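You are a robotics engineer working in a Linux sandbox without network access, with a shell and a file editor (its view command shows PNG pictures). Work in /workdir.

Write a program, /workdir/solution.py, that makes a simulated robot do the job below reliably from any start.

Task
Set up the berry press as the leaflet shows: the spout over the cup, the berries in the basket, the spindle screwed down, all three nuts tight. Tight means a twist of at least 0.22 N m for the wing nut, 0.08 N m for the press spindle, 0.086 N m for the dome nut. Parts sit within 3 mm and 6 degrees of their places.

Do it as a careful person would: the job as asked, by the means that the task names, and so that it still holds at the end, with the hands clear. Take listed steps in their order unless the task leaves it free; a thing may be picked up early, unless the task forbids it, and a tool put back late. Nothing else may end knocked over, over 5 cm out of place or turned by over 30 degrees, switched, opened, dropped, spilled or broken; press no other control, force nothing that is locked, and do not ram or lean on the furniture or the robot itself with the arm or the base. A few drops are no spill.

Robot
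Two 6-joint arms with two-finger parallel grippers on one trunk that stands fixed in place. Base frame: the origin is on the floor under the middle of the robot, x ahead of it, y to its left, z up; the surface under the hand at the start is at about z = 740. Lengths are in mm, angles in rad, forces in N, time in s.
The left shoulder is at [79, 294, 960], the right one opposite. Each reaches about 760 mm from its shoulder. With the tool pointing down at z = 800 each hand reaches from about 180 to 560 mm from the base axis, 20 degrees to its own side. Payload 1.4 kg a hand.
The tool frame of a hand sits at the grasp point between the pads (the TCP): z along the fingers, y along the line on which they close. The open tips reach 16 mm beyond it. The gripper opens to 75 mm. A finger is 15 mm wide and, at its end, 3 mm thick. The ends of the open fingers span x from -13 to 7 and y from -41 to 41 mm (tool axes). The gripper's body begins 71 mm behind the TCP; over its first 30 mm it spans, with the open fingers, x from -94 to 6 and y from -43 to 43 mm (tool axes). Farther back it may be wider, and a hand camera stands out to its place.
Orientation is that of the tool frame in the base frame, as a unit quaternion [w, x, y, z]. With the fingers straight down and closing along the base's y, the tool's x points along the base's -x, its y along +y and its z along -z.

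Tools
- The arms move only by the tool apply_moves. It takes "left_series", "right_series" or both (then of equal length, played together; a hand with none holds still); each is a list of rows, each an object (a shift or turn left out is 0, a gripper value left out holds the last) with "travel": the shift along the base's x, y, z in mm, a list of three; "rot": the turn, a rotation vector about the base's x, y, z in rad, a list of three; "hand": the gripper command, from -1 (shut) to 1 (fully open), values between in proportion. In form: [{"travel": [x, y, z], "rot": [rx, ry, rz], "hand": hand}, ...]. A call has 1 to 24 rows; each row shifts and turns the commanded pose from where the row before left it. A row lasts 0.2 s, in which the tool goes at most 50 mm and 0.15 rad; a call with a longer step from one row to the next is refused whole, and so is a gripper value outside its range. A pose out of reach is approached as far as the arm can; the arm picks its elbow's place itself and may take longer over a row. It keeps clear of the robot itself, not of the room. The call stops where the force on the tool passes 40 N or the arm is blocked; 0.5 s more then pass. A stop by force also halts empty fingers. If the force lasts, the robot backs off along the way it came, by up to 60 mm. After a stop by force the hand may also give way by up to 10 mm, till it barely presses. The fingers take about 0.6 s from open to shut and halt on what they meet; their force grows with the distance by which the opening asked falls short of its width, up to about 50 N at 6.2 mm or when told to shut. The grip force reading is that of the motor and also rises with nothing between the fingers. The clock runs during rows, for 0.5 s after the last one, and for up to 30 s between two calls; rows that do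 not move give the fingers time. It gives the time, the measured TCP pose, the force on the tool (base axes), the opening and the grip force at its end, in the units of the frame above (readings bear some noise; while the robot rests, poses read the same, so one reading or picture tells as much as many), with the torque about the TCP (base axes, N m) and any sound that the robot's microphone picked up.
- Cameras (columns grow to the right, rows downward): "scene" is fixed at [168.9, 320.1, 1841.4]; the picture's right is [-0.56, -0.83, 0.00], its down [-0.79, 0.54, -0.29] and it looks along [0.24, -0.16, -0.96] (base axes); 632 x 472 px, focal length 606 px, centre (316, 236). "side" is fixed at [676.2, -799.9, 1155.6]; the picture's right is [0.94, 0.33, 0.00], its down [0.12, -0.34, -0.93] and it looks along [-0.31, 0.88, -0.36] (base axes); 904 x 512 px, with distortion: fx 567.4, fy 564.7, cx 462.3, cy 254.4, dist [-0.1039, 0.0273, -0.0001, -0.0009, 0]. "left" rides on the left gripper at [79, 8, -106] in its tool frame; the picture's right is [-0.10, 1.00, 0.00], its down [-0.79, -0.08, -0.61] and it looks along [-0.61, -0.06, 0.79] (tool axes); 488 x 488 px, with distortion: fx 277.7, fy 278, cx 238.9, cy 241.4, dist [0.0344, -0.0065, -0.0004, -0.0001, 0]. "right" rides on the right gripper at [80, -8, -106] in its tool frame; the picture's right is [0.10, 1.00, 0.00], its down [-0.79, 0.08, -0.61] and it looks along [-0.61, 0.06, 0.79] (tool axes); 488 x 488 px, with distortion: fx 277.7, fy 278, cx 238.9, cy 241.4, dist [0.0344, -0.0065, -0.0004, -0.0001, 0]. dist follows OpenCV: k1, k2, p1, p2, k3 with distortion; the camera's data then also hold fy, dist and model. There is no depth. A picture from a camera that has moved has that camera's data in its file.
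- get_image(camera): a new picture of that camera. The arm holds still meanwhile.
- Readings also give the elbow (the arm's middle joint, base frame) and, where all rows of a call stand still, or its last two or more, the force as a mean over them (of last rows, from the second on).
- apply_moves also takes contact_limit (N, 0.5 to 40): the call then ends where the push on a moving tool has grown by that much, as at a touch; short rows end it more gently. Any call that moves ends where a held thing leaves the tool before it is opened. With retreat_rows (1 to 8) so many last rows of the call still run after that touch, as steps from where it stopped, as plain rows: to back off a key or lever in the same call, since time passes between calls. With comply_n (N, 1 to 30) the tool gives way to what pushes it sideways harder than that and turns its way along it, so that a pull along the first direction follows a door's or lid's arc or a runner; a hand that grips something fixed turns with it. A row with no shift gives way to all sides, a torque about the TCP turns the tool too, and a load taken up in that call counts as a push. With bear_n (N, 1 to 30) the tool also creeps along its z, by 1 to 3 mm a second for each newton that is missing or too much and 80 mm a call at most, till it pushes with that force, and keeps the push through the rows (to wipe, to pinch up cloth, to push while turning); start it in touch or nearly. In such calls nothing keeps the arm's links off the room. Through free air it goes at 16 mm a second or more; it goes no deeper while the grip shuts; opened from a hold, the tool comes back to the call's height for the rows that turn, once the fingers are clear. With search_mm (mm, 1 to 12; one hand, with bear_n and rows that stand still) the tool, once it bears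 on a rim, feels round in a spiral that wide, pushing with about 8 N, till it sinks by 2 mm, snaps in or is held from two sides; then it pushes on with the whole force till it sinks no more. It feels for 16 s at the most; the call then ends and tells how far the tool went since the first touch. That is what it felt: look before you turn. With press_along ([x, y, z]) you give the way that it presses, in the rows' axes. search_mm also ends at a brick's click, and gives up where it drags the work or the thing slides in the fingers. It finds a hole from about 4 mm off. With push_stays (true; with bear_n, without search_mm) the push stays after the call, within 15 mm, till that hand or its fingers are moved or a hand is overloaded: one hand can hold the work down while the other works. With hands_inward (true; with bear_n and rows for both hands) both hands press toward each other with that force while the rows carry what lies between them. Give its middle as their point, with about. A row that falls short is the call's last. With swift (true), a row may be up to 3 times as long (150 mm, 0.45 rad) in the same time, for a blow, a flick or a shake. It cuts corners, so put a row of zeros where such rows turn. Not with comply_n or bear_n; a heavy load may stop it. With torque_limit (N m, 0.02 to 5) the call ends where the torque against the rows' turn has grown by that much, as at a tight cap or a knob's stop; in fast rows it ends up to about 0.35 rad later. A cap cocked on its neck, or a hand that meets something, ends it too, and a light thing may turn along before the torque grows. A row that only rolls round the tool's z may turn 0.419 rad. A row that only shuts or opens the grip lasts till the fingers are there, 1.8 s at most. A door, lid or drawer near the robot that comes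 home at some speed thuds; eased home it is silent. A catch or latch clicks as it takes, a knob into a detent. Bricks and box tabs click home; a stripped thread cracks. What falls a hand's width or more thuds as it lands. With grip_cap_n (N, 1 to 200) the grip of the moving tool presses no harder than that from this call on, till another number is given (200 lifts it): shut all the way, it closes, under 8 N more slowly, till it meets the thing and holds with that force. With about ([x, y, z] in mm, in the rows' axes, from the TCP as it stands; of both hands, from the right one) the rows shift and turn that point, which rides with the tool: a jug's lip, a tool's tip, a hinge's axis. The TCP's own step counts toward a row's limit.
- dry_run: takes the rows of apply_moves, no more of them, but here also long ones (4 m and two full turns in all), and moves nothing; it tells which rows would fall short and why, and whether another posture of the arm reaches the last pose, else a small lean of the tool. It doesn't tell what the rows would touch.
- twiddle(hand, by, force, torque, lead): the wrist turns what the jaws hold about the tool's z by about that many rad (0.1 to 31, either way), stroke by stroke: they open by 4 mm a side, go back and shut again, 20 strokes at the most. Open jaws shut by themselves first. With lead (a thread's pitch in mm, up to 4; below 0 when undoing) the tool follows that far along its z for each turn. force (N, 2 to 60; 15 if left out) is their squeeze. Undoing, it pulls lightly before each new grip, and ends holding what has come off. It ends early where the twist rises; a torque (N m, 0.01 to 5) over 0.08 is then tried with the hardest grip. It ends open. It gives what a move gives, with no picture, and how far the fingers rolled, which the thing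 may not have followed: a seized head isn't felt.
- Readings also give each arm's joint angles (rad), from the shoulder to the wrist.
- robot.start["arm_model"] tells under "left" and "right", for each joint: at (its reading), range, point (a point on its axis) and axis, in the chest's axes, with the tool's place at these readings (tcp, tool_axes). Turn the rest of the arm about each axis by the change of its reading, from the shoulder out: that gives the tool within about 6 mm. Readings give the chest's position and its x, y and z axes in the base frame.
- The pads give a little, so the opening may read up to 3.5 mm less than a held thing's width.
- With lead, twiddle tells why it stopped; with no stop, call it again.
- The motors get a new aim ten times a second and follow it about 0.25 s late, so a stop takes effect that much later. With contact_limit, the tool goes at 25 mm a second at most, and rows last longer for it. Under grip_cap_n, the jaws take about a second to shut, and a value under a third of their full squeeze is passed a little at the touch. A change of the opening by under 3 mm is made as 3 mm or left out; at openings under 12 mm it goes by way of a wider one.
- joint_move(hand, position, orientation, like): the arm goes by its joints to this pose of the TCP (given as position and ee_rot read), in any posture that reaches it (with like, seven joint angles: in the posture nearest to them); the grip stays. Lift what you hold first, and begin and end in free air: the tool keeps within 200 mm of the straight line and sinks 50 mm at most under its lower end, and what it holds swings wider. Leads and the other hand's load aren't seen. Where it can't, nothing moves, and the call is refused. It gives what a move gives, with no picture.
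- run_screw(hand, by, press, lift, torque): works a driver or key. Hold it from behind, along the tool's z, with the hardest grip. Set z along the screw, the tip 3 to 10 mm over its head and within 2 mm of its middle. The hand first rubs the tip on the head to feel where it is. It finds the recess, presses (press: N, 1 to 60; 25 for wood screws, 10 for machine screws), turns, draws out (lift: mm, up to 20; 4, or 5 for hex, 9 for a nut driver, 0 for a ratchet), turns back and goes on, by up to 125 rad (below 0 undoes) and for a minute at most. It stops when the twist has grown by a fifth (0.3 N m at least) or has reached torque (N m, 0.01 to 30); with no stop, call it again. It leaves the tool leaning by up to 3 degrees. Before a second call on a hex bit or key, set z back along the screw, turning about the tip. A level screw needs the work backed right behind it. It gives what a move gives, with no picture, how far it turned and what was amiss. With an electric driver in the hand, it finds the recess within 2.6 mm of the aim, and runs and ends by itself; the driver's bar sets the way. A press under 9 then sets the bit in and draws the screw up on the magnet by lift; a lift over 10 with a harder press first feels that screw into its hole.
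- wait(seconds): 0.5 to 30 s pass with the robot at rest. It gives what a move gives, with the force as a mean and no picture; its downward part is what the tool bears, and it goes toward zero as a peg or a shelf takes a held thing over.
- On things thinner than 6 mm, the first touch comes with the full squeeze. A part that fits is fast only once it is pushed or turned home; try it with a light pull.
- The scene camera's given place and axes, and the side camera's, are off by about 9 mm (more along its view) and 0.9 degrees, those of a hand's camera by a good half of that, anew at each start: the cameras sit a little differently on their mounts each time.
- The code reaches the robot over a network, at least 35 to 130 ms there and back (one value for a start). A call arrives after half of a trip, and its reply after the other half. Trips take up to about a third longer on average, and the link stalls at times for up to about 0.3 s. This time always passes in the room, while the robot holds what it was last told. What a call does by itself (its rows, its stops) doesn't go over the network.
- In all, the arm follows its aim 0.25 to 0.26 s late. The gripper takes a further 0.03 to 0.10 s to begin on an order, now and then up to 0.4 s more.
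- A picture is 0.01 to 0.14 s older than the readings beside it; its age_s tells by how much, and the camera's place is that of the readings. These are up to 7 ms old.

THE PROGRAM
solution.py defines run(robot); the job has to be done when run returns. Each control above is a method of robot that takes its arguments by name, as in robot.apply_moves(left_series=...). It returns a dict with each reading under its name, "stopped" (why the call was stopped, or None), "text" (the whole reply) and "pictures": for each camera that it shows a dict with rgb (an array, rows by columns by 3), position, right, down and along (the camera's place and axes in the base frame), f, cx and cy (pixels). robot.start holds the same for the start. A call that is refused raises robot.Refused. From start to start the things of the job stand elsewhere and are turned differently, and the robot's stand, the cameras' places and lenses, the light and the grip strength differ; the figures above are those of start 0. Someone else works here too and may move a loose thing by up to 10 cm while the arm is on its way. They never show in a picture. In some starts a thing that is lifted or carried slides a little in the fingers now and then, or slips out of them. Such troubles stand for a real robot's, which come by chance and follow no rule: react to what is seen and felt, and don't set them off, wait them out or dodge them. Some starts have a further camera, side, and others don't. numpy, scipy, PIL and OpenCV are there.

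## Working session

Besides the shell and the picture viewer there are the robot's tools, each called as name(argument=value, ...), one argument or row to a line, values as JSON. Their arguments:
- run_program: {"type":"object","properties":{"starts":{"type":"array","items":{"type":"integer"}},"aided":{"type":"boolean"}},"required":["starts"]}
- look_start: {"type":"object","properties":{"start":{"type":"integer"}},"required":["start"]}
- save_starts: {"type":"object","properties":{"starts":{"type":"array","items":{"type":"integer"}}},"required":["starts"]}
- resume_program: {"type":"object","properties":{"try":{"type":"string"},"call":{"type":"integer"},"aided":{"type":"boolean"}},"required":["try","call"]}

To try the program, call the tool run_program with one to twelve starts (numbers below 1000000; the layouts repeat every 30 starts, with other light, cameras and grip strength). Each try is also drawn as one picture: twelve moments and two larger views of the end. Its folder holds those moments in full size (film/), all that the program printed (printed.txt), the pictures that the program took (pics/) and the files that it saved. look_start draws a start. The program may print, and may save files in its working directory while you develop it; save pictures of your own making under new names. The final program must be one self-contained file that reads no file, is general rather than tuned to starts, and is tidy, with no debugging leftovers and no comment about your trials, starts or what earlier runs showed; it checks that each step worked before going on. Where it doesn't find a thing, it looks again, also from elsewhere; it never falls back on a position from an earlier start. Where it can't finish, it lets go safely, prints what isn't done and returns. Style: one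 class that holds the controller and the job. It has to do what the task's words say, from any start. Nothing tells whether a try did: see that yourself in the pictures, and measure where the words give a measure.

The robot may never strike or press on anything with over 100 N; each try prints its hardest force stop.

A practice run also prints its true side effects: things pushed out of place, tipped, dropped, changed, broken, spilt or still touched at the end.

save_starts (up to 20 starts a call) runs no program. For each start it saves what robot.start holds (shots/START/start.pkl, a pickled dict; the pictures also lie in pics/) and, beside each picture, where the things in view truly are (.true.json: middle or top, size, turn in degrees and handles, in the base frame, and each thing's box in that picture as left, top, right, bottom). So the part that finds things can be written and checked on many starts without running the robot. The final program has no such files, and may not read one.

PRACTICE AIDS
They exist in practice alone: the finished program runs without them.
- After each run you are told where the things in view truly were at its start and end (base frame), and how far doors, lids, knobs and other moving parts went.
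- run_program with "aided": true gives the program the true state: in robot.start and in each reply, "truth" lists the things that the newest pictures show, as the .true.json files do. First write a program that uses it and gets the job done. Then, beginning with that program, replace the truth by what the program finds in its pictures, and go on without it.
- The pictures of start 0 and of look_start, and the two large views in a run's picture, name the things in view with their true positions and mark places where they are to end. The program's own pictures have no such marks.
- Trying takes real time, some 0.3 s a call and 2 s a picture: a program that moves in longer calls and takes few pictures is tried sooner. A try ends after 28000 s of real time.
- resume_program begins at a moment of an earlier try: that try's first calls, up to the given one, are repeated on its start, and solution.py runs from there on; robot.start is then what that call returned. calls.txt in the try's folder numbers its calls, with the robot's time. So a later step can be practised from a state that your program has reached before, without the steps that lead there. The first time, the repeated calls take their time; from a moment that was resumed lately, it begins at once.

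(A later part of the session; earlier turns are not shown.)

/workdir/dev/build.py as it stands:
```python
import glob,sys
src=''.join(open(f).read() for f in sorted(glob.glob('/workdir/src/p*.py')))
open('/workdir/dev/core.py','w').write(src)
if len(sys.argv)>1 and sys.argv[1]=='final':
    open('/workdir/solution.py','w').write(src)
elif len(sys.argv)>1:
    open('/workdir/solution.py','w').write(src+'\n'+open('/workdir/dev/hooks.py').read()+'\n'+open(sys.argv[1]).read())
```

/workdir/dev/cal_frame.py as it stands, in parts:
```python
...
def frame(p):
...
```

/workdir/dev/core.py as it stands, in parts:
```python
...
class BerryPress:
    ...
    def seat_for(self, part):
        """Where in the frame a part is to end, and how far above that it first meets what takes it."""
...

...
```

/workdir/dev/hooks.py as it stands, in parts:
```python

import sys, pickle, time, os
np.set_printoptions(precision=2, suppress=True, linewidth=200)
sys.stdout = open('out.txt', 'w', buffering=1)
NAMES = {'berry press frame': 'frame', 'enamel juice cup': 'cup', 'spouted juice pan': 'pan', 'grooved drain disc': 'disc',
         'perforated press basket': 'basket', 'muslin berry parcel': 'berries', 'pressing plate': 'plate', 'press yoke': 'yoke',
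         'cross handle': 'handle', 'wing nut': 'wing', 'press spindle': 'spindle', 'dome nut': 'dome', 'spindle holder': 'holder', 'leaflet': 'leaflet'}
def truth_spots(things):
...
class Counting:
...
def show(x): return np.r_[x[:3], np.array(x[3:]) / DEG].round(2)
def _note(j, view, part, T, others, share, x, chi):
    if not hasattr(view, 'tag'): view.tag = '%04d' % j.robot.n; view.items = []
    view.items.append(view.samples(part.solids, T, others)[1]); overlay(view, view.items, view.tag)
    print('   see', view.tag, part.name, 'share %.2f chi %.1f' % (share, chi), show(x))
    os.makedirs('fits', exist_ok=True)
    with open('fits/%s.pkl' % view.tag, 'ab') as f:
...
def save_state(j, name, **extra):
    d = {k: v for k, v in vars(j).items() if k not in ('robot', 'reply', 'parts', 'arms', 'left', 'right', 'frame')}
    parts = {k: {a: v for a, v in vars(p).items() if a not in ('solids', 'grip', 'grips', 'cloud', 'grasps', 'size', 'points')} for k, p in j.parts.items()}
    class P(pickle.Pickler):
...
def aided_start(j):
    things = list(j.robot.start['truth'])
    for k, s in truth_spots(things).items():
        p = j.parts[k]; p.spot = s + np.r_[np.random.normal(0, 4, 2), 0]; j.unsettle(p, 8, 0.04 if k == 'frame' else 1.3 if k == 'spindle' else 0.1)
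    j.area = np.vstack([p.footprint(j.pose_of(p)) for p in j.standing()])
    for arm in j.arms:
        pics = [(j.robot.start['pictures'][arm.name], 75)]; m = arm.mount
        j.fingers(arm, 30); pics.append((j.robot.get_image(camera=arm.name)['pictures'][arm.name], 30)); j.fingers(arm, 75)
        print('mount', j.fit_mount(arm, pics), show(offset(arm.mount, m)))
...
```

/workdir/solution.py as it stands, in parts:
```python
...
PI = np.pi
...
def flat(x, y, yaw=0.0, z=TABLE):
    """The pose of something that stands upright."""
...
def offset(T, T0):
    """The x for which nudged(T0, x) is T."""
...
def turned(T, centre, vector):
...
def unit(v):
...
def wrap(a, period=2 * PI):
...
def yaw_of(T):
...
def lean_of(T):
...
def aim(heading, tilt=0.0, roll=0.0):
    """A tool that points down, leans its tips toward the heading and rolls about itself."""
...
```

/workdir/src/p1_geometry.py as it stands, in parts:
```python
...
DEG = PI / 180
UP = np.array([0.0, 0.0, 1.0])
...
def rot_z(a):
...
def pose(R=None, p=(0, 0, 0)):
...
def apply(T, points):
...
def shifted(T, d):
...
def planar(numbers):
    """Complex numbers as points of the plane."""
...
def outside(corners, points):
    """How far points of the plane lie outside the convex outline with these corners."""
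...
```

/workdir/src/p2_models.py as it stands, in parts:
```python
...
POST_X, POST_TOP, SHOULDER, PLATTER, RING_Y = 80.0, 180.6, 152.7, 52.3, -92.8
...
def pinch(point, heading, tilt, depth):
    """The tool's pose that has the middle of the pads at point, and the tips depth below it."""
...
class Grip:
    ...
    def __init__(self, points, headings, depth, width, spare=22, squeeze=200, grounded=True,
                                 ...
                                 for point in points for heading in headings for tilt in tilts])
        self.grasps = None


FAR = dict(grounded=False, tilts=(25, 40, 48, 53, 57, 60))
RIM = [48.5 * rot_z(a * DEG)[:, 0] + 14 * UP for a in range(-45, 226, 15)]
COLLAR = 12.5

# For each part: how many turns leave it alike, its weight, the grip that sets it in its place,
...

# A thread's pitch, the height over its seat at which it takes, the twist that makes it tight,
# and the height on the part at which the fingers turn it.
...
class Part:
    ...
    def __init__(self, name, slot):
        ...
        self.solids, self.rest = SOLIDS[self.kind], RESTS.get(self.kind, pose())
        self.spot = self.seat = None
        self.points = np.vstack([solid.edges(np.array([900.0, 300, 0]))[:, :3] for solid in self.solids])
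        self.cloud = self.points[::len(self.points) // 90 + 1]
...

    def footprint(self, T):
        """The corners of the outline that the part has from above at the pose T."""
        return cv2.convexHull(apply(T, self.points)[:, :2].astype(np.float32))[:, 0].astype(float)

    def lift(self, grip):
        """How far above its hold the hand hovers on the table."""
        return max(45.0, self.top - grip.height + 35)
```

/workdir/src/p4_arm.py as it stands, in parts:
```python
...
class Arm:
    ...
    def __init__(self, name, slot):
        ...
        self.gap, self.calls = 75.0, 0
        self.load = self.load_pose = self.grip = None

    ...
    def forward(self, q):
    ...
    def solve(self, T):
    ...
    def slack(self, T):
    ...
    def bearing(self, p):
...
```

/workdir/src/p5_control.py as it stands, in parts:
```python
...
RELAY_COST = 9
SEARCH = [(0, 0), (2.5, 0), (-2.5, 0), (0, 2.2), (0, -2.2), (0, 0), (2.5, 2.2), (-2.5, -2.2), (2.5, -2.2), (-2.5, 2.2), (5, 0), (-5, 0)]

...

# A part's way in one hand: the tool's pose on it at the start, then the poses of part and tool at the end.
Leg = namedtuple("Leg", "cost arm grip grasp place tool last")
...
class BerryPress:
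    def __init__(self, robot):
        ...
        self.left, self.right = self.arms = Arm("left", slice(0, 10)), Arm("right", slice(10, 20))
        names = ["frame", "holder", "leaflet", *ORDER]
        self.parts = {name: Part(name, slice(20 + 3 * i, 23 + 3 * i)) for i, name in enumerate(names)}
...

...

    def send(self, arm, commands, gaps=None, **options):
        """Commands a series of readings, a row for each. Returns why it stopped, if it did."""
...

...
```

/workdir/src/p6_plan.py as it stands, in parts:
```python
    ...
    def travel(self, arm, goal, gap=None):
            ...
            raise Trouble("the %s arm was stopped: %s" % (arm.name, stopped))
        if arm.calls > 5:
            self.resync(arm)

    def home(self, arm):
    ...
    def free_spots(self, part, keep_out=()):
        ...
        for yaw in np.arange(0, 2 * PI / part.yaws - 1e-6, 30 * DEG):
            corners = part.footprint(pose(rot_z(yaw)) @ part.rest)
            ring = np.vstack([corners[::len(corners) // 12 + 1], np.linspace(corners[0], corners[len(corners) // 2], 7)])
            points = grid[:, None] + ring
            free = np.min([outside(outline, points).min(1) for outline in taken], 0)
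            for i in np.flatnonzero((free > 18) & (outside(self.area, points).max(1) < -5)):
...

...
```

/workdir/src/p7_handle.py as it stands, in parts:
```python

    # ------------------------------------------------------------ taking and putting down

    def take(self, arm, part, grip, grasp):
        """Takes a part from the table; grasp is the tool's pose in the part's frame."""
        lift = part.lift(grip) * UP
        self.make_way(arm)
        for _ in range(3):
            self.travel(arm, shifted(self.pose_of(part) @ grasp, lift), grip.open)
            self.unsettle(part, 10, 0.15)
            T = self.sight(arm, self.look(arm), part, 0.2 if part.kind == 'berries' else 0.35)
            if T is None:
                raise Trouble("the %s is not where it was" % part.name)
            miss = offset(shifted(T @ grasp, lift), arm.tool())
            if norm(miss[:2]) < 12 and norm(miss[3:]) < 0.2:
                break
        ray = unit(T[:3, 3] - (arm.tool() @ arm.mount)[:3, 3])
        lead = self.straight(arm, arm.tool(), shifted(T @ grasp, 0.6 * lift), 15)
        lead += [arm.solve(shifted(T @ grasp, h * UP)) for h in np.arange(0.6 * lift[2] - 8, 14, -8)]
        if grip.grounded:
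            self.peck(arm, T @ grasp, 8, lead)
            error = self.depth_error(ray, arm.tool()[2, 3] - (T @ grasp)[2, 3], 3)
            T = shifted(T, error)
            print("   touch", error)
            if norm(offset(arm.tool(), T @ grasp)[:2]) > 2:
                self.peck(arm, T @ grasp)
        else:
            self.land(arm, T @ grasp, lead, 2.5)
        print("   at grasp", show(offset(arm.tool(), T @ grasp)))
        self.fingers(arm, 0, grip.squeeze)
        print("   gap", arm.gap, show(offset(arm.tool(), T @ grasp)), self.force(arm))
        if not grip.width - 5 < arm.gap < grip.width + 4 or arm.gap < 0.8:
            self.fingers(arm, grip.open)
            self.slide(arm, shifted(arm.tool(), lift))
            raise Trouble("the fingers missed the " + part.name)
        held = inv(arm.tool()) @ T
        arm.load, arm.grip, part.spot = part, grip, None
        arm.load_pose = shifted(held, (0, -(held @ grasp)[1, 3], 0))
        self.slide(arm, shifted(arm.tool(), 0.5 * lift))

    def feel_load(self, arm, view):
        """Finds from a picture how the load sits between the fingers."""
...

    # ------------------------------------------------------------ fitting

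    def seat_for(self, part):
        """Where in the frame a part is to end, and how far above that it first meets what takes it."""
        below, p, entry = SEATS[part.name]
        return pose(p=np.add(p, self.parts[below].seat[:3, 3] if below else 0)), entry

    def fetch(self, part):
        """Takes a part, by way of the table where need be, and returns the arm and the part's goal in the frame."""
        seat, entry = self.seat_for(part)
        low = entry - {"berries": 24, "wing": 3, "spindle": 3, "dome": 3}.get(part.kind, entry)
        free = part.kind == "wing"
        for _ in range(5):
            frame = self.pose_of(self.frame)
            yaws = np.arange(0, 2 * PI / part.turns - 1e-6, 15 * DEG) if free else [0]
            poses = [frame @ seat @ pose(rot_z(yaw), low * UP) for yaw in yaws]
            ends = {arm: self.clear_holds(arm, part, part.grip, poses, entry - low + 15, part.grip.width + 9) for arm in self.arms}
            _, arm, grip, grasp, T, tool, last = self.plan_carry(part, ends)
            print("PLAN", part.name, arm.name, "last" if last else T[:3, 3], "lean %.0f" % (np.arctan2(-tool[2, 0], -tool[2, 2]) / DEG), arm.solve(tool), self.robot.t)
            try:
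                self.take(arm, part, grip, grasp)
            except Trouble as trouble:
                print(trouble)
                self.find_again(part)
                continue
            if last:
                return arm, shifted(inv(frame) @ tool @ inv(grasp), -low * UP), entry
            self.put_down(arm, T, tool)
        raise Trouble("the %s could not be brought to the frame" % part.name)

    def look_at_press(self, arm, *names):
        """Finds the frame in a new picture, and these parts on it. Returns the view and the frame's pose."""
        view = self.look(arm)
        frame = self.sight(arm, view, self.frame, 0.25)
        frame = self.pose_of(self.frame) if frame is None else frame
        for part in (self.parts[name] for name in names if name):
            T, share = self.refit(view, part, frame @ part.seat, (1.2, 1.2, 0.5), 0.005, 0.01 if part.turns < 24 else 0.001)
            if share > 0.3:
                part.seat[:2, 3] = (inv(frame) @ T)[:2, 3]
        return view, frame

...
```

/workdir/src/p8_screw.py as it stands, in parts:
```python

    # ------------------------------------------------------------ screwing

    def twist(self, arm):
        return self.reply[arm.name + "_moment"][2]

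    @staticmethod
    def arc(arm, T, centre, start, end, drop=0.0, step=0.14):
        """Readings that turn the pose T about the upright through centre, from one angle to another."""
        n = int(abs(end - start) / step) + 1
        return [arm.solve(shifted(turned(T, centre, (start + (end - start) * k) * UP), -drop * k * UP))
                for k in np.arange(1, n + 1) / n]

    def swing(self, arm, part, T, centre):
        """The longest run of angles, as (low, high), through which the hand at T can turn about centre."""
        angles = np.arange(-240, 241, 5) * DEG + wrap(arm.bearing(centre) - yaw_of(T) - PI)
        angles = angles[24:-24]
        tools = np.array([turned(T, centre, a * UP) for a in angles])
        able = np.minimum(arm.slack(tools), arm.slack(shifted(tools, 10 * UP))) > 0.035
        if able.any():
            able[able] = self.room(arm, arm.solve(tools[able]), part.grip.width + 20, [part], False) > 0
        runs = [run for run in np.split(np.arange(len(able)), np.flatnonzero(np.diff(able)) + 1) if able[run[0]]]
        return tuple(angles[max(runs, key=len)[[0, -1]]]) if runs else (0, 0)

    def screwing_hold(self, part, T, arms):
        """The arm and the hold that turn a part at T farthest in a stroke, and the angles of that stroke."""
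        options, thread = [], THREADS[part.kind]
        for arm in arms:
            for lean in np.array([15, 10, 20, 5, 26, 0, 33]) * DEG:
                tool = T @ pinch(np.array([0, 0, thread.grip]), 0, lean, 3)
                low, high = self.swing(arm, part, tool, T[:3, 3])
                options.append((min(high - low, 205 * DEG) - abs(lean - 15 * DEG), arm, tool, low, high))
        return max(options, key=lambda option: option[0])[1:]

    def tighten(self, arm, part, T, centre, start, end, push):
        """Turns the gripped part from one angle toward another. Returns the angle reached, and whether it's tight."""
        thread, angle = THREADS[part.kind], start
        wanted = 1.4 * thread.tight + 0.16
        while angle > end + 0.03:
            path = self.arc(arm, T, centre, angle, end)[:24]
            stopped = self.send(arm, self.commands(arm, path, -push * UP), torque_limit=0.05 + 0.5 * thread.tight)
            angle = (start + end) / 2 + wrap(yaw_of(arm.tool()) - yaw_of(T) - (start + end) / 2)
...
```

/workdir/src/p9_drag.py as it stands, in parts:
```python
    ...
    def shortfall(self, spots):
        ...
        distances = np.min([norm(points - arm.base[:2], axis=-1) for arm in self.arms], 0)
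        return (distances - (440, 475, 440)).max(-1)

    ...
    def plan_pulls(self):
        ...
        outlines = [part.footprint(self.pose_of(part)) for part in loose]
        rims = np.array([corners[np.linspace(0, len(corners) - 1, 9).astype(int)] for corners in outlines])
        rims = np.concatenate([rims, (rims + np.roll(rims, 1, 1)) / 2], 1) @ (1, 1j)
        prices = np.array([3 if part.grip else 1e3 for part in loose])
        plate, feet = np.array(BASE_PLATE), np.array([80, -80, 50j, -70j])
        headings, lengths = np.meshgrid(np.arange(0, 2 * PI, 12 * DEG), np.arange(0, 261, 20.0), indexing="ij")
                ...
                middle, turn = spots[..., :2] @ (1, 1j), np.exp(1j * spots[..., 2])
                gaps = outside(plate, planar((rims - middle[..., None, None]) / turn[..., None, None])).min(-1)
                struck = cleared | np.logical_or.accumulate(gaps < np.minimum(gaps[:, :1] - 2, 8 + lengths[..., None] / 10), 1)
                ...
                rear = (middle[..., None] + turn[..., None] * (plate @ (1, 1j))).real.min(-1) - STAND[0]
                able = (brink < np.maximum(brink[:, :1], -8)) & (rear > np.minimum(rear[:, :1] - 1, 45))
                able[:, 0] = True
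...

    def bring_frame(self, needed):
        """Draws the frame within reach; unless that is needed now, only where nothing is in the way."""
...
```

```bash
cd /workdir && python3 - <<'E'
p='/workdir/src/p2_models.py'; s=open(p).read()
a=s.index('    def footprint'); b=s.index('    def lift')
s=s[:a]+'''    def footprint(self, T):
        """Evenly spaced points round the outline that the part has from above at the pose T."""
        corners = cv2.convexHull(apply(T, self.points)[:, :2].astype(np.float32))[:, 0] @ (1, 1j)
        corners = np.append(corners, corners[0])
        marks = np.append(0, np.cumsum(np.abs(np.diff(corners))))
        return planar(np.interp(np.linspace(0, marks[-1], int(marks[-1] / 25) + 9)[1:], marks, corners))

'''+s[b:]
open(p,'w').write(s)
p='/workdir/src/p6_plan.py'; s=open(p).read()
s=s.replace('''            corners = part.footprint(pose(rot_z(yaw)) @ part.rest)
            ring = np.vstack([corners[::len(corners) // 12 + 1], np.linspace(corners[0], corners[len(corners) // 2], 7)])
            points = grid[:, None] + ring
''','''            rim = part.footprint(pose(rot_z(yaw)) @ part.rest)
            points = grid[:, None] + np.vstack([rim, rim.mean(0)])
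''')
open(p,'w').write(s)
p='/workdir/src/p9_drag.py'; s=open(p).read()
s=s.replace('''        rims = np.array([corners[np.linspace(0, len(corners) - 1, 9).astype(int)] for corners in outlines])
        rims = np.concatenate([rims, (rims + np.roll(rims, 1, 1)) / 2], 1) @ (1, 1j)
''','''        rims, firsts = np.vstack(outlines) @ (1, 1j), np.cumsum([0, *map(len, outlines[:-1])])
''')
s=s.replace('''gaps = outside(plate, planar((rims - middle[..., None, None]) / turn[..., None, None])).min(-1)''',
'''gaps = np.minimum.reduceat(outside(plate, planar((rims - middle[..., None]) * turn[..., None].conj())), firsts, -1)''')
s=s.replace("[80, -80, 50j, -70j]","[80, -80, 40j, -55j]").replace("np.maximum(brink[:, :1], -8)","np.maximum(brink[:, :1], -2)").replace("(440, 475, 440)","(437, 475, 437)")
a=s.index('    def bring_frame')
s=s[:a]+'''    def bring_frame(self):
        """Draws the frame within reach, after setting aside what lies in its way."""
        for _ in range(16):
            if self.shortfall(self.frame.spot) < 0:
                return
            pulls, in_way = self.plan_pulls()
            print("PULLS", self.frame.spot, [(p.arm.name, p.post, round(p.heading / DEG), p.length) for p in pulls], [p.name for p in in_way])
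            if in_way:
                rim = self.frame.footprint(pose()) * 1.2 @ (1, 1j)
                self.set_aside(in_way[0], [planar(pull.spots[:, :2] @ [[1], [1j]] + np.exp(1j * pull.spots[:, 2:]) * rim).reshape(-1, 2)
                                           for pull in pulls])
            else:
                self.draw(pulls[0])
        raise Trouble("the frame is still out of reach")
'''
open(p,'w').write(s)
E
cat > tmp/pl.py <<'E'
exec(open('/workdir/tmp/dry.py').read())
for st in [int(a) for a in sys.argv[1:]] or range(30):
    j=world(st); out='%2d short %.0f '%(st,j.shortfall(j.frame.spot)); t=time.time()
    if j.shortfall(j.frame.spot)>=0:
        for k,n in enumerate(ORDER[:7]):
            part=j.parts[n]; seat,entry=j.seat_for(part); low=entry-24 if n=='berries' else 0
            c=min(j.clear_holds(a,part,part.grip,[shifted(j.pose_of(j.frame)@seat,low*UP)],entry-low+15,part.grip.width+9)[0].min() for a in j.arms)
            out+='%.1f '%c
            if k==6 or c>3.2:
                try:
                    pulls,w=j.plan_pulls()
                    out+='| %s %s %s %s'%(n,[(p.arm.name[0],int(p.post),round(p.heading/DEG),int(p.length)) for p in pulls],[p.name for p in w],pulls[-1].spots[-1])
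                except Trouble as e: out+='NONE'
                break
            j.parts[n].seat=j.seat_for(j.parts[n])[0]; j.parts[n].spot=None
    print(out,'%.1fs'%(time.time()-t),flush=True)
E
python3 dev/build.py; python3 tmp/pl.py 2>&1 | cut -c1-250
```

```text
 0 short 86 0.9 1.2 1.6 0.8 1.3 1.5 1.2 | yoke [('l', -80, 144, 160)] [] [391.11 234.71  -0.76] 2.0s
 1 short -24  0.0s
 2 short -9  0.0s
 3 short 0 0.9 1.1 1.6 0.8 1.2 1.4 0.9 | yoke [('l', 80, 108, 40)] [] [339.63  91.34   0.18] 2.7s
 4 short 98 0.8 1.5 1.9 1.3 1.5 1.7 2.2 | yoke [('l', -80, 156, 260)] [] [381.04 184.49  -0.65] 1.3s
 5 short -6  0.0s
 6 short 185 1.2 1.1 1.9 1.1 1.5 1.7 1.1 | yoke [('l', -80, 120, 240)] [] [412.12 240.16  -0.71] 1.3s
 7 short 53 0.9 1.1 1.6 0.9 1.3 1.4 1.2 | yoke [('l', 80, 120, 120)] [] [429.93 170.45   1.14] 1.9s
 8 short 88 1.2 1.1 1.6 0.9 1.3 1.5 1.1 | yoke [('l', 80, 120, 160)] [] [426.88 140.36   1.21] 1.9s
 9 short 125 1.1 1.1 1.8 0.8 1.4 1.5 1.1 | yoke [('l', 80, 120, 180)] [] [367.58 160.01   2.34] 1.8s
10 short 246 4.5 | cup [('r', -80, 240, 180), ('r', -80, 216, 140)] ['yoke', 'handle'] [ 405.57 -312.64    0.87] 1.1s
11 short 114 0.9 1.5 1.9 1.2 1.5 1.6 2.5 | yoke [('l', -80, 120, 260), ('l', 80, 204, 100)] [] [401.75 151.99  -1.61] 1.5s
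12 short 152 0.9 1.6 2.6 1.9 2.1 2.2 inf | yoke [('l', -80, 144, 260), ('l', 80, 216, 100)] ['spindle'] [407.61 186.14  -1.32] 1.0s
13 short 83 1.7 1.1 1.7 1.1 1.4 1.6 2.0 | yoke [('l', 80, 108, 220)] [] [447.48 253.58   1.66] 1.5s
14 short 123 0.8 1.5 1.9 1.2 1.5 1.6 inf | yoke [('l', -80, 144, 240), ('l', -80, 108, 40)] [] [415.69 321.26  -0.83] 1.2s
15 short 29 1.0 1.1 1.6 0.8 1.2 1.4 0.9 | yoke [('l', -80, 96, 120)] [] [397.23 146.76  -2.43] 2.0s
16 short 139 1.0 1.1 1.7 0.9 1.4 1.6 1.1 | yoke [('l', 80, 108, 220)] [] [367.15 161.95   2.12] 1.7s
17 short 139 1.1 1.1 1.7 1.0 1.4 1.6 1.2 | yoke [('l', 80, 132, 240)] [] [393.12 124.35   1.42] 1.8s
18 short 101 1.0 1.0 1.7 0.8 1.3 1.5 0.9 | yoke [('l', -80, 180, 140)] [] [351.57 144.29   0.1 ] 1.7s
19 short -26  0.0s
20 short 58 0.8 1.5 1.7 1.0 1.4 1.6 1.8 | yoke [('l', -80, 132, 220)] [] [391.15 208.87  -0.93] 1.7s
21 short 70 0.9 1.0 1.7 0.8 1.2 1.4 0.9 | yoke [('l', 80, 120, 160)] [] [425.12 255.07   0.93] 1.7s
22 short 218 1.1 1.9 3.3 | disc [('r', 80, 192, 260), ('r', 80, 228, 100)] ['dome'] [ 401.04 -235.82   -2.6 ] 0.8s
23 short 111 1.0 1.1 1.7 0.8 1.3 1.5 1.0 | yoke [('l', 80, 96, 240)] [] [416.49 263.28   2.  ] 1.6s
24 short 185 1.2 1.5 1.9 1.1 1.6 1.8 1.3 | yoke [('r', 80, 108, 100), ('l', 80, 108, 200)] [] [422.51 281.91  -4.27] 1.2s
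25 short 202 2.8 1.2 2.0 1.3 1.9 1.9 1.2 | yoke [('l', 80, 96, 260), ('l', 80, 108, 80)] [] [451.93 343.02   1.76] 1.1s
26 short 69 1.2 1.1 1.6 1.0 1.3 1.5 2.1 | yoke [('l', 80, 120, 160)] [] [448.46 298.75   1.78] 1.4s
27 short 24 0.9 1.1 1.6 0.8 1.2 1.4 0.9 | yoke [('l', 80, 120, 60)] [] [362.93 115.82   0.31] 2.3s
28 short 44 0.8 1.1 1.7 0.8 1.3 1.5 1.1 | yoke [('l', 80, 192, 80)] [] [397.87  23.87  -1.72] 2.1s
29 short 169 1.1 1.7 3.1 2.4 2.6 2.8 inf | yoke [('l', -80, 144, 260), ('l', -80, 60, 140), ('l', 80, 192, 60)] [] [465.88 252.14  -1.71] 1.2s
```

```bash
cd /workdir && python3 - <<'E'
p='/workdir/src/p7_handle.py'; s=open(p).read()
a=s.index('    # ------------------------------------------------------------ fitting')
head='''
    # ------------------------------------------------------------ taking and putting down

    def take(self, arm, part, grip, grasp):
        """Takes a part from the table; grasp is the tool's pose in the part's frame."""
        lift = part.lift(grip) * UP
        self.make_way(arm)
        for _ in range(3):
            self.travel(arm, shifted(self.pose_of(part) @ grasp, lift), grip.open)
            self.unsettle(part, 10, 0.15)
            T = self.sight(arm, self.look(arm), part, part.enough)
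            if T is None:
                raise Trouble("the %s is not where it was" % part.name)
            miss = offset(shifted(T @ grasp, lift), arm.tool())
            if norm(miss[:2]) < 12 and norm(miss[3:]) < 0.2:
                break
        ray = unit(T[:3, 3] - (arm.tool() @ arm.mount)[:3, 3])
        lead = self.straight(arm, arm.tool(), shifted(T @ grasp, 0.6 * lift), 15)
        lead += [arm.solve(shifted(T @ grasp, h * UP)) for h in np.arange(0.6 * lift[2] - 8, 14, -8)]
        if grip.grounded:
            self.peck(arm, T @ grasp, 8, lead)
            error = self.depth_error(ray, arm.tool()[2, 3] - (T @ grasp)[2, 3], 3)
            T = shifted(T, error)
            print("   touch", error)
            if norm(offset(arm.tool(), T @ grasp)[:2]) > 2:
                self.peck(arm, T @ grasp)
        else:
            self.land(arm, T @ grasp, lead, 2.5)
        self.pick_up(arm, part, grip, T, grasp)

    def pick_up(self, arm, part, grip, T, grasp):
        """Shuts the fingers on a part at the pose T, and lifts it."""
        print("   at grasp", show(offset(arm.tool(), T @ grasp)))
        self.fingers(arm, 0, grip.squeeze)
        print("   gap", arm.gap, show(offset(arm.tool(), T @ grasp)), self.force(arm))
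        if not grip.fits(arm.gap):
            raise Trouble("the fingers missed the " + part.name)
        held = inv(arm.tool()) @ T
        arm.load, arm.grip, part.spot, part.seat = part, grip, None, None
        arm.load_pose = arm.load_guess = shifted(held, (0, -(held @ grasp)[1, 3], 0))
        self.slide(arm, shifted(arm.tool(), 0.5 * part.lift(grip) * UP))

    def feel_load(self, arm, view):
        """Finds from a picture how the load sits between the fingers."""
        part, tool = arm.load, arm.tool()
        across = unit(tool[:3, 1] * (1, 1, 0))
        axes = np.transpose([np.cross(across, UP), across, UP])
        turn = 0.02 if part.turns < 24 else 0.001
        T, share = self.refit(view, part, tool @ arm.load_guess, (2, 0.7, 0.6 if arm.grip.grounded else 1.2), 0.02, turn, axes)
        if share > part.enough:
            arm.load_pose = inv(tool) @ T

    def let_go(self, arm, spare, rise):
        """Opens the fingers and lifts the hand off. Returns the pose at which the part was left."""
        T, arm.load = self.pose_of(arm.load), None
        self.fingers(arm, min(arm.grip.width + spare, 75))
        self.slide(arm, shifted(arm.tool(), rise * UP))
        return T

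    def put_down(self, arm, T, tool):
        """Sets the load on the table at the pose T, with the tool at about this pose."""
        part = arm.load
        self.travel(arm, shifted(tool, 18 * UP))
        self.feel_load(arm, self.look(arm))
        spot = *(T @ inv(part.rest))[:2, 3], yaw_of(self.pose_of(part) @ inv(part.rest))
        goal = flat(*spot) @ part.rest @ inv(arm.load_pose)
        self.slide(arm, shifted(goal, -5 * UP), 6)
        print("   put", show(offset(arm.tool(), goal)), self.force(arm))
        left = self.let_go(arm, arm.grip.spare, part.lift(arm.grip)) @ inv(part.rest)
        part.spot = np.array([*left[:2, 3], yaw_of(left)])
        self.unsettle(part, 5, 0.1)

    def set_aside(self, part, keep_out):
        """Moves a part to a free spot outside these outlines."""
        leg = self.plan_carry(part, {arm: (np.zeros(len(part.grip.grasps)), {}) for arm in self.arms}, keep_out)
        print("ASIDE", part.name, leg.arm.name, leg.place[:3, 3])
        self.take(leg.arm, part, leg.grip, leg.grasp)
        self.put_down(leg.arm, leg.place, leg.tool)

'''
s=head+'''    # ------------------------------------------------------------ fitting

    def seat_for(self, part):
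        """Where in the frame a part is to end."""
        return pose(p=np.add(part.step.place, self.parts[part.step.on].seat[:3, 3] if part.step.on else 0))

    def end_holds(self, part):
        """For each arm, the costs and the holds with which it can let go of a part at its place."""
        step = part.step
        yaws = np.arange(0, PI, 15 * DEG) if part.kind == "wing" else [0]
        poses = [self.pose_of(self.frame) @ self.seat_for(part) @ pose(rot_z(yaw), step.release * UP) for yaw in yaws]
        return {arm: self.clear_holds(arm, part, part.grip, poses, step.entry - step.release + 15, part.grip.width + 9)
                for arm in self.arms}

    def fetch(self, part):
        """Takes a part, by way of the table where need be. Returns the arm, and the part's turn in the frame."""
        for _ in range(5):
            _, arm, grip, grasp, T, tool, last = self.plan_carry(part, self.end_holds(part))
            print("PLAN", part.name, arm.name, "last" if last else T[:3, 3], "lean %.0f" % (np.arctan2(-tool[2, 0], -tool[2, 2]) / DEG), arm.solve(tool), self.robot.t)
            self.take(arm, part, grip, grasp)
            if last:
                return arm, yaw_of(inv(self.pose_of(self.frame)) @ tool @ inv(grasp))
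            self.put_down(arm, T, tool)
        raise Trouble("the %s could not be brought to the frame" % part.name)

    def look_at_press(self, arm, name=None):
        """Finds the frame in a new picture, and the named part on it. Returns the view and the frame's pose."""
        view = self.look(arm)
        frame = self.sight(arm, view, self.frame, 0.25)
        frame = self.pose_of(self.frame) if frame is None else frame
        if name:
            part = self.parts[name]
            T, share = self.refit(view, part, frame @ part.seat, (1.2, 1.2, 0.5), 0.005, 0.01 if part.turns < 24 else 0.001)
            if share > 0.3:
                part.seat[:2, 3] = (inv(frame) @ T)[:2, 3]
        return view, frame

    def aim_at_seat(self, arm, yaw):
        """From a new picture, the tool's pose that has the load on its seat with this turn."""
        view, frame = self.look_at_press(arm, arm.load.step.on)
        self.feel_load(arm, view)
        return frame @ self.seat_for(arm.load) @ pose(rot_z(yaw)) @ inv(arm.load_pose)

    def line_up(self, arm, yaw):
        """Hovers with the load over what takes it. Returns the tool's pose for the seat."""
        height = arm.load.step.entry + 11
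        tool = self.pose_of(self.frame) @ self.seat_for(arm.load) @ pose(rot_z(yaw)) @ inv(arm.load_pose)
        self.travel(arm, shifted(tool, height * UP))
        for _ in range(3):
            tool = self.aim_at_seat(arm, yaw)
            miss = offset(shifted(tool, height * UP), arm.tool())
            print("   line up", show(miss))
            if norm(miss[:2]) < 4 and norm(miss[3:]) < 0.035 and abs(miss[2]) < 6:
                break
            self.follow(arm, [arm.solve(shifted(tool, (height + h) * UP)) for h in (7, 4, 1.5, 0)])
        return tool

    def peck(self, arm, rim, depth=5, lead=()):
        """Comes straight down from a little above the pose rim, and bears lightly on what is there."""
        now = arm.tool()
        if now[2, 3] < rim[2, 3] + 6:
            self.follow(arm, [arm.solve(shifted(now, h * UP)) for h in np.arange(rim[2, 3] - now[2, 3] + 9, 0, -6)[::-1]])
            self.resync(arm)
            lead = self.straight(arm, arm.tool(), shifted(rim, 12 * UP), 15)
        self.follow(arm, [*lead, *(arm.solve(shifted(rim, h * UP)) for h in (11, 7, 4, 1.5, -0.5, -0.6 * depth, -depth))])

    @staticmethod
    def depth_error(ray, height, doubt):
        """How far off a thing is that was felt this much higher than seen, given the doubt about its depth along ray."""
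        height, spread = np.clip(height, -7, 7), doubt ** 2 * ray[2] * ray
        return np.append(spread[:2] * height / (spread[2] + 0.7), height)

    def wiggle(self, arm, radius):
        """Presses the load down lightly while it circles and rocks a little."""
        T, centre, path = arm.tool(), self.pose_of(arm.load)[:3, 3], []
        for k in range(1, 18):
            u = min(k / 8, (17 - k) / 3, 1) * rot_z(k * 2 * PI / 6.5)[:, 0]
            path.append(arm.solve(shifted(turned(T, centre, 1.5 * DEG * u), radius * u)))
        self.follow(arm, path, force=-3 * UP)

    def sink(self, arm, z):
        """Lowers the load till the tool is at this height or goes no farther."""
        for _ in range(4):
            before = arm.tool()[2, 3]
            if before < z + 0.5:
                break
            self.slide(arm, shifted(arm.tool(), (z - before - 3) * UP), 6)
            if arm.tool()[2, 3] > z + 0.5:
                self.wiggle(arm, 1.5)
            print("   sink", arm.tool()[2, 3] - z, self.force(arm))
            if arm.tool()[2, 3] > before - 1:
                break

    def work_in(self, arm, yaw):
        """Feels the load into what takes it, and turns it onto its thread if it has one."""
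        part, step = arm.load, arm.load.step
        tool = self.line_up(arm, yaw)
        ray = unit(self.pose_of(part)[:3, 3] - (arm.tool() @ arm.mount)[:3, 3])
        ahead = unit(ray * (1, 1, 0))
        margin = min((step.entry - step.release) / 2, 3)
        for a, b in SEARCH:
            self.peck(arm, shifted(tool, step.entry * UP + a * ahead + b * np.cross(UP, ahead)))
            x = offset(arm.tool(), tool)
            if step.entry > step.release:
                self.wiggle(arm, 3)
            print("   work in", a, b, show(x)[:3], show(offset(arm.tool(), tool)), "entry", step.entry, self.force(arm))
            if arm.tool()[2, 3] < tool[2, 3] + step.entry - margin - 0.5 * (margin == 0) * 99:
                self.sink(arm, tool[2, 3] + step.release)
            tool = self.aim_at_seat(arm, yaw)
            miss = offset(arm.tool(), tool)
            print("   seen", show(miss))
            if part.kind in THREADS:
                if norm(miss[:2]) < 3 and self.catch_thread(arm):
                    return
            elif miss[2] < step.release + margin and norm(miss[:2]) < step.play + 1:
                return
            if miss[2] > step.entry - 3:
                tool = shifted(tool, self.depth_error(ray, miss[2] - step.entry, 2 if part.size < 30 else 1))
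        raise Trouble("the %s does not go in" % part.name)

    def inspect(self, arm, part):
        """Looks at a part on the frame. Returns how it lies from its seat, or None where it isn't seen."""
        view, frame = self.look_at_press(arm)
        spread = (0.5, 0.5, 3) if part.kind in THREADS else (1.5, 1.5, 2)
        T, share = self.refit(view, part, frame @ part.seat, spread, 0.015, 0.03 if part.turns < 24 else 0.001)
        if share < part.enough:
            return None
        part.seat = inv(frame) @ T
        miss = offset(part.seat, self.seat_for(part))
        miss[5] = wrap(yaw_of(part.seat), 2 * PI / part.turns) * (part.turns < 24 and part.kind not in THREADS)
        print("   SEAT", part.name, show(np.r_[miss[:3], lean_of(part.seat), 0, miss[5]]))
        return np.append(miss[:3], (lean_of(part.seat), miss[5]))
'''
open(p,'w').write(s)

open('/workdir/src/p8_screw.py','w').write('''
    # ------------------------------------------------------------ screwing

    @staticmethod
    def arc(arm, T, centre, start, end, step=0.14):
        """Readings that turn the pose T about the upright through centre, from one angle to another."""
        angles = np.linspace(start, end, int(abs(end - start) / step) + 2)[1:]
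        return [arm.solve(turned(T, centre, angle * UP)) for angle in angles]

    def swing(self, arm, part, T, centre):
        """The longest run of angles, as (low, high), through which the hand at T can turn about centre."""
        angles = np.arange(-120, 121, 5) * DEG + wrap(arm.bearing(centre) - yaw_of(T) - PI)
        tools = np.array([turned(T, centre, a * UP) for a in angles])
        able = np.minimum(arm.slack(tools), arm.slack(shifted(tools, 10 * UP))) > 0.035
        if able.any():
            able[able] = self.room(arm, arm.solve(tools[able]), part.grip.width + 20, [part], False) > 0
        runs = [run for run in np.split(np.arange(len(able)), np.flatnonzero(np.diff(able)) + 1) if able[run[0]]]
        return tuple(angles[max(runs, key=len)[[0, -1]]]) if runs else (0, 0)

    def room_to_catch(self, arm, yaw):
        """The turn nearest to yaw from which the hand can screw its load on a little."""
        T = self.pose_of(self.frame) @ self.seat_for(arm.load) @ pose(rot_z(yaw), arm.load.step.release * UP)
        low, high = self.swing(arm, arm.load, T @ inv(arm.load_pose), T[:3, 3])
        return yaw + np.clip(0, low + CATCH, high)

    def catch_thread(self, arm):
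        """Turns the load on a little. Returns whether it then stays put under a light pull."""
        self.follow(arm, self.arc(arm, arm.tool(), self.pose_of(arm.load)[:3, 3], 0, -CATCH, 0.1), force=-2.5 * UP)
        before = arm.q
        self.follow(arm, [before] * 3, force=7 * UP)
        rise = arm.tool()[2, 3] - arm.tool(before)[2, 3]
        print("   pull", rise)
        if rise < 5:
            self.follow(arm, [before] * 3)
        return rise < 5

    def screwing_hold(self, part):
        """The arm and the hold that turn a part farthest in a stroke, and the angles of that stroke."""
        options, T = [], self.pose_of(part)
        for arm, lean in product(self.arms, np.array([15, 10, 20, 5, 26, 33]) * DEG):
            tool = T @ pinch(THREADS[part.kind].grip * UP, 0, lean, 3)
            low, high = self.swing(arm, part, tool, T[:3, 3])
            options.append((min(high - low, 205 * DEG) - abs(lean - 15 * DEG), arm, tool, low, high))
        return max(options, key=lambda option: option[0])[1:]

    def stroke(self, arm, thread, hold, centre, start, end, push):
        """Turns the gripped part from one angle toward another. Returns the angle reached, and whether it's tight.

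        The twist that the robot reads holds its joints' friction too, so it has to be well above the one asked for.
        """
        angle, firm = start, 0
        while angle > end + 0.03:
            path = self.arc(arm, hold, centre, angle, end, 0.2)
            stopped = self.send(arm, self.commands(arm, path, -push * UP), torque_limit=0.07 + 0.5 * thread.tight, swift=True)
            angle = angle + wrap(yaw_of(arm.tool()) - yaw_of(hold) - angle + PI / 2) - PI / 2 if stopped else end
            print("   stroke %.0f %.0f" % (angle / DEG, end / DEG), self.twist(arm), stopped and stopped[:70], arm.tool()[2, 3] - hold[2, 3])
            if not stopped and self.twist(arm) < 0.17:
                break
            for step in range(16):
                self.follow(arm, self.arc(arm, hold, centre, angle, angle - 0.05, 0.03), force=-push * UP)
                angle -= 0.05
                print("      step", self.twist(arm))
                firm += self.twist(arm) > 1.3 * thread.tight + 0.13
                if firm > 3 or self.twist(arm) > thread.tight + 0.4:
                    return angle, True
                if not firm and (angle < end - 0.1 or step > 1 and self.twist(arm) < 0.13):
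                    break
        return angle, False

    def screw_down(self, part):
        """Turns a part that has taken on its thread, stroke by stroke, till it is tight on its seat."""
        thread, seat = THREADS[part.kind], self.seat_for(part)
        arm, hold, low, high = self.screwing_hold(part)
        print("SCREW", part.name, arm.name, "lean %.0f" % (lean_of(hold) / DEG - 180), low / DEG, high / DEG)
        if part.kind == "wing":
            low = (low + high - PI) / 2
        first = part.seat
        grasp = inv(self.pose_of(part)) @ hold
        self.make_way(arm)
        yaw, angle = 0.0, None
        for stroke in range(int((first[2, 3] - seat[2, 3] + 5) / thread.pitch * 2 * PI / np.clip(high - low, 1, PI)) + 4):
            start = min(low + 0.15 + (yaw - low - 0.15) % PI, high) if part.kind == "wing" else high
            if angle is None:
                T = self.pose_of(self.frame) @ pose(first[:3, :3], part.seat[:3, 3])
                self.travel(arm, shifted(turned(T @ grasp, T[:3, 3], start * UP), 25 * UP), thread.open)
                frame = self.look_at_press(arm)[1]
            T = frame @ pose(first[:3, :3], part.seat[:3, 3])
            hold, centre = T @ grasp, T[:3, 3]
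            if angle is not None:
                self.follow(arm, self.arc(arm, shifted(hold, 4 * UP), centre, angle, start, 0.35), swift=True)
            self.land(arm, turned(hold, centre, start * UP), tolerance=2.5)
            self.fingers(arm, 0)
            print("   regrip", arm.gap, self.robot.t)
            if not part.grip.fits(arm.gap):
                raise Trouble("the fingers missed the " + part.name)
            angle, tight = self.stroke(arm, thread, hold, centre, start, low, 2 * (stroke < 2))
            yaw = angle
            z = max(part.seat[2, 3] - (start - angle) / (2 * PI) * thread.pitch, seat[2, 3])
            part.seat = pose(first[:3, :3] @ rot_z(yaw), (*seat[:2, 3], z))
            self.fingers(arm, thread.open)
            if arm.calls > 8:
                self.resync(arm)
            if tight:
                self.slide(arm, shifted(arm.tool(), 35 * UP))
                miss, angle = self.inspect(arm, part), None
                print("   count", z - seat[2, 3])
                if min(z - seat[2, 3], np.inf if miss is None else miss[2]) < 2:
                    part.seat = pose(first[:3, :3] @ rot_z(yaw), seat[:3, 3])
                    return
        raise Trouble("the %s does not get tight" % part.name)
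''')

p='/workdir/src/p5_control.py'; s=open(p).read()
a=s.index("SEARCH = "); b=s.index("# A part's way in one hand")
s=s[:a]+'''CATCH = 0.5
SEARCH = [(0, 0), (0, 0), (0, 0), (2, 0), (-2, 0), (0, 2), (0, -2), (0, 0), (2.5, 2.2), (-2.5, -2.2), (2.5, -2.2), (-2.5, 2.2)]

'''+s[b:]
s=s.replace('names = ["frame", "holder", "leaflet", *ORDER]','names = ["frame", "holder", "leaflet", *STEPS]')
s=s.replace('''    def send(self''','''    def twist(self, arm):
        return self.reply[arm.name + "_moment"][2]

    def send(self''')
open(p,'w').write(s)

p='/workdir/src/p2_models.py'; s=open(p).read()
a=s.index("# A thread's pitch"); b=s.index("RESTS = ")
s=s[:a]+'''# The leaflet's steps: the part that each one sits on and its place from there, the heights above
# that place at which it enters and at which it is let go, and how far it may lie aside.
Step = namedtuple("Step", "on place entry release play")
STEPS = {
    "cup": Step(None, (0, RING_Y, 12), 3.5, 0, 1.5),
    "pan": Step(None, (0, 0, PLATTER), 6.3, 0, 1.5),
    "disc": Step("pan", (0, 0, 4), 6.8, 0, 1.5),
    "basket": Step("disc", (0, 0, 0), 9.2, 0, 1.5),
    "berries": Step("basket", (0, 0, 9.2), 58, 34, 5),
    "plate": Step("basket", (0, 0, 50.5), 16.5, 0, 1.5),
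    "yoke": Step(None, (0, 0, SHOULDER), POST_TOP - SHOULDER, 0, 1.5),
    "wing 1": Step(None, (-POST_X, 0, SHOULDER + 15.5), 12.4, 7.8, 1.5),
    "wing 2": Step(None, (POST_X, 0, SHOULDER + 15.5), 12.4, 7.8, 1.5),
    "spindle": Step("yoke", (0, 0, -12), 32.2, 24.3, 1.5),
    "handle": Step("spindle", (0, 0, 56.1), 17.9, 0, 1.5),
    "dome": Step("spindle", (0, 0, 66.9), 7.1, 7.1, 1.5),
}

# A thread's pitch, the twist that makes it tight, the height on the part at which the fingers
# turn it, and the opening at which they go round it.
Thread = namedtuple("Thread", "pitch tight grip open")
THREADS = {"wing": Thread(1.25, 0.22, 7, 50), "spindle": Thread(6.0, 0.08, 48, 40), "dome": Thread(1.25, 0.086, 6, 33)}
'''+s[b:]
s=s.replace('''        self.grasps = None

''','''        self.grasps = None

    def fits(self, gap):
        """Whether the fingers, shut to this opening, have the part between them."""
        return max(self.width - 5, 0.8) < gap < self.width + 4

''',1)
s=s.replace('''        self.spot = self.seat = None
''','''        self.step, self.enough = STEPS.get(name), {"berries": 0.2, "spindle": 0.25}.get(name, 0.33)
        self.spot = self.seat = None
''')
open(p,'w').write(s)

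p='/workdir/src/p4_arm.py'; s=open(p).read()
s=s.replace("self.load = self.load_pose = self.grip = None","self.load = self.load_pose = self.load_guess = self.grip = None")
open(p,'w').write(s)

p='/workdir/src/p6_plan.py'; s=open(p).read()
s=s.replace('''        if arm.calls > 5:
            self.resync(arm)
''','''        if norm(offset(arm.tool(), goal)[:3]) > 25:
            arm.command = arm.forward(arm.q)
            self.resync(arm)
            raise Trouble("the %s arm fell short" % arm.name)
        if arm.calls > 5:
            self.resync(arm)
''')
open(p,'w').write(s)

open('/workdir/src/pb_job.py','w').write('''
    # ------------------------------------------------------------ the steps

    def mount(self, part):
        """Does the leaflet's step for one part, and checks it."""
        step = part.step
        if part.name == "yoke" or not self.parts["yoke"].seat is not None and min(
                costs.min() for costs, _ in self.end_holds(part).values()) > 3.4:
            self.bring_frame()
        arm, yaw = self.fetch(part)
        grasp = inv(arm.load_pose)
        if part.kind in THREADS:
            yaw = self.room_to_catch(arm, yaw)
        for _ in range(3):
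            self.work_in(arm, yaw)
            yaw = yaw_of(inv(self.pose_of(self.frame)) @ self.pose_of(part))
            grasp, seat = inv(arm.load_pose), self.seat_for(part) @ pose(rot_z(yaw))
            self.let_go(arm, 9 if part.kind not in THREADS else 14, 40)
            part.seat = shifted(seat, step.release * UP) if part.kind in THREADS else seat
            if part.kind in THREADS:
                return self.screw_down(part)
            miss = np.zeros(5) if part.kind == "berries" else self.inspect(arm, part)
            if miss is None:
                raise Trouble("the %s is not seen in its place" % part.name)
            if norm(miss[:2]) < step.play + 1.2 and miss[2] < 2.5 and np.abs(miss[3:]).max() < 4 * DEG:
                part.seat = pose(seat[:3, :3], (*part.seat[:2, 3], seat[2, 3]))
                return
            T = self.pose_of(self.frame) @ pose(rot_z(yaw_of(part.seat)), part.seat[:3, 3])
            self.fingers(arm, part.grip.open)
            self.land(arm, T @ grasp, self.straight(arm, arm.tool(), shifted(T @ grasp, 14 * UP), 15))
            self.pick_up(arm, part, part.grip, T, grasp)
            yaw = np.round(yaw * part.turns / (2 * PI)) * 2 * PI / part.turns
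        raise Trouble("the %s does not sit right" % part.name)

    def recover(self, part):
        """Frees the hands after trouble, and finds out where the part is."""
        for arm in self.arms:
            arm.command = arm.forward(arm.q)
            self.resync(arm)
            if arm.load is not None and not arm.grip.fits(arm.gap):
                print("LOST", arm.load.name, arm.gap, arm.tool()[:3, 3])
                arm.load.spot, arm.load = np.array([*self.pose_of(arm.load)[:2, 3], 0]), None
            if arm.load is not None:
                raise Trouble("still holding")
            self.fingers(arm, min(arm.gap + 20, 75))
            self.slide(arm, shifted(arm.tool(), 25 * UP))
        if part.seat is None:
            self.find_again(part)
''')
E
sed -i 's/self.parts\[n\].seat=j.seat_for(j.parts\[n\])\[0\]/X/' tmp/pl.py
python3 - <<'E'
p='/workdir/dev/hooks.py'; s=open(p).read()
s=s.replace("import sys, pickle, time, os\n","import sys, pickle, time, os, traceback\nORDER = list(STEPS)\n")
s=s.replace("""    print('   see', view.tag, part.name, 'share %.2f chi %.1f' % (share, chi), show(x))
""","""    print('   see', view.tag, part.name, 'share %.2f chi %.1f' % (share, chi), show(x), _true_rel(j, part, T))
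""")
s=s.replace("def _note(","""def _true_rel(j, part, T):
    if not j.robot.truth or part.spot is not None: return ''
    th = [t for t in j.robot.truth if NAMES.get(t['name']) == part.kind]; F = truth_spots(j.robot.truth).get('frame')
    if not th or F is None or getattr(j, '_seen', None) is None: return ''
    mid = {'pan': (0, -16, 10)}.get(part.kind, (0, 0, part.points[:, 2].max() / 2))
    mine = apply(inv(j._seen) @ T, mid); t = min(th, key=lambda t: norm(apply(inv(flat(*F)), t['centre']) - mine))
    return 'ERR %s tilt %s' % (j._seen[:3, :3] @ (mine - apply(inv(flat(F[0], F[1], F[2] + wrap(yaw_of(j._seen) - F[2]).clip(-0.009, 0.009))), t['centre'])), t['tilt'])
_lap = BerryPress.look_at_press
def _lap2(j, arm, name=None):
    j._seen = None; v, j._seen = _lap(j, arm, name); return v, j._seen
BerryPress.look_at_press = _lap2
def _note(""")
s=s.replace("if k not in ('robot', 'reply',","if not callable(v) and k not in ('robot', 'reply',")
s=s.replace("('solids', 'grip', 'grips', 'cloud', 'grasps', 'size', 'points')","('solids', 'grip', 'grips', 'cloud', 'grasps', 'size', 'points', 'step', 'enough')")
open(p,'w').write(s)
E
cat > dev/t_a.py <<'E'
def calibrate(j):
    F = j.frame
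    for arm in j.arms:
        j.make_way(arm); p = j.pose_of(F)[:3, 3]; b = arm.bearing(p)
        for r, t, h in ((60, 15, 0), (90, 15, 45), (90, 15, -45)):
            d = min(arm.distance(p) - r, 390)
            T = pose(aim(b + h * DEG, t * DEG), arm.base + d * rot_z(b)[:, 0] + 15 * UP)
            if arm.slack(T) < 0.02: print('no reach'); continue
            j.travel(arm, T); j.sight(arm, j.look(arm), F)
        print(arm.errors / DEG, F.spot)
def steps(j, names):
    for name in names:
        part = j.parts[name]
        for attempt in range(4):
            try:
                j.mount(part); break
            except Trouble as t:
                print('TROUBLE', t, 'call', j.robot.n); j.recover(part)
        else:
            print('GAVE UP', name); return
        save_state(j, name + '_done')
    for a in j.arms: j.travel(a, j.home(a))
    print('ALL DONE')
def run(robot):
    robot = Counting(robot); j = BerryPress(robot)
    try:
        aided_start(j)
        calibrate(j)
        save_state(j, 'cal')
        steps(j, ORDER)
    except Exception:
        print('CRASH', traceback.format_exc())
E
python3 - <<'E'
p='/workdir/dev/hooks.py'; s=open(p).read()
s=s.replace("""    things = list(j.robot.start['truth'])
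""","""    things = list(j.robot.start['truth'])
    for a in sorted(j.arms, key=lambda a: -a.side * a.tool()[1, 3]): j.travel(a, j.home(a))
    for cam in ('scene', 'left', 'right'):
        j.robot.get_image(camera=cam)
        things += [t for t in j.robot.truth if not any(t['name'] == u['name'] and norm(np.subtract(t['centre'], u['centre'])) < 5 for u in things)]
    print('unseen', [k for k in j.parts if k not in truth_spots(things)])
""")
open(p,'w').write(s)
E
python3 dev/build.py dev/t_a.py && python3 -c "
import ast;ast.parse(open('/workdir/solution.py').read())"; python3 -m pyflakes solution.py 2>&1 | head
```

```text
python3.13: No module named pyflakes
```

```bash
cd /workdir && sed -i 's/ - margin - 0.5 \* (margin == 0) \* 99:/ - margin:/' src/p7_handle.py && python3 dev/build.py dev/t_a.py && cat > tmp/names.py <<'E'
import ast,builtins,sys
src=open('/workdir/solution.py').read(); t=ast.parse(src)
defs=set(dir(builtins))
for n in ast.walk(t):
    if isinstance(n,(ast.FunctionDef,ast.ClassDef)): defs.add(n.name)
    if isinstance(n,ast.Name) and isinstance(n.ctx,ast.Store): defs.add(n.id)
    if isinstance(n,ast.arg): defs.add(n.arg)
    if isinstance(n,ast.alias): defs.add((n.asname or n.name).split('.')[0])
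    if isinstance(n,ast.ExceptHandler) and n.name: defs.add(n.name)
print('undefined',{n.id for n in ast.walk(t) if isinstance(n,ast.Name) and n.id not in defs})
attrs={n.attr for n in ast.walk(t) if isinstance(n,ast.Attribute) and isinstance(n.ctx,ast.Store)}|defs
print('self attrs',{n.attr for n in ast.walk(t) if isinstance(n,ast.Attribute) and isinstance(n.value,ast.Name) and n.value.id in('self','j') and n.attr not in attrs})
used={n.id for n in ast.walk(t) if isinstance(n,ast.Name) and isinstance(n.ctx,ast.Load)}|{n.attr for n in ast.walk(t) if isinstance(n,ast.Attribute)}
if len(sys.argv)>1: print('unused',{n.name for n in ast.walk(t) if isinstance(n,ast.FunctionDef) and n.name not in used}|{n.id for n in ast.walk(t) if isinstance(n,ast.Name) and n.id not in used})
E
python3 tmp/names.py
```

```text
undefined set()
self attrs set()
```

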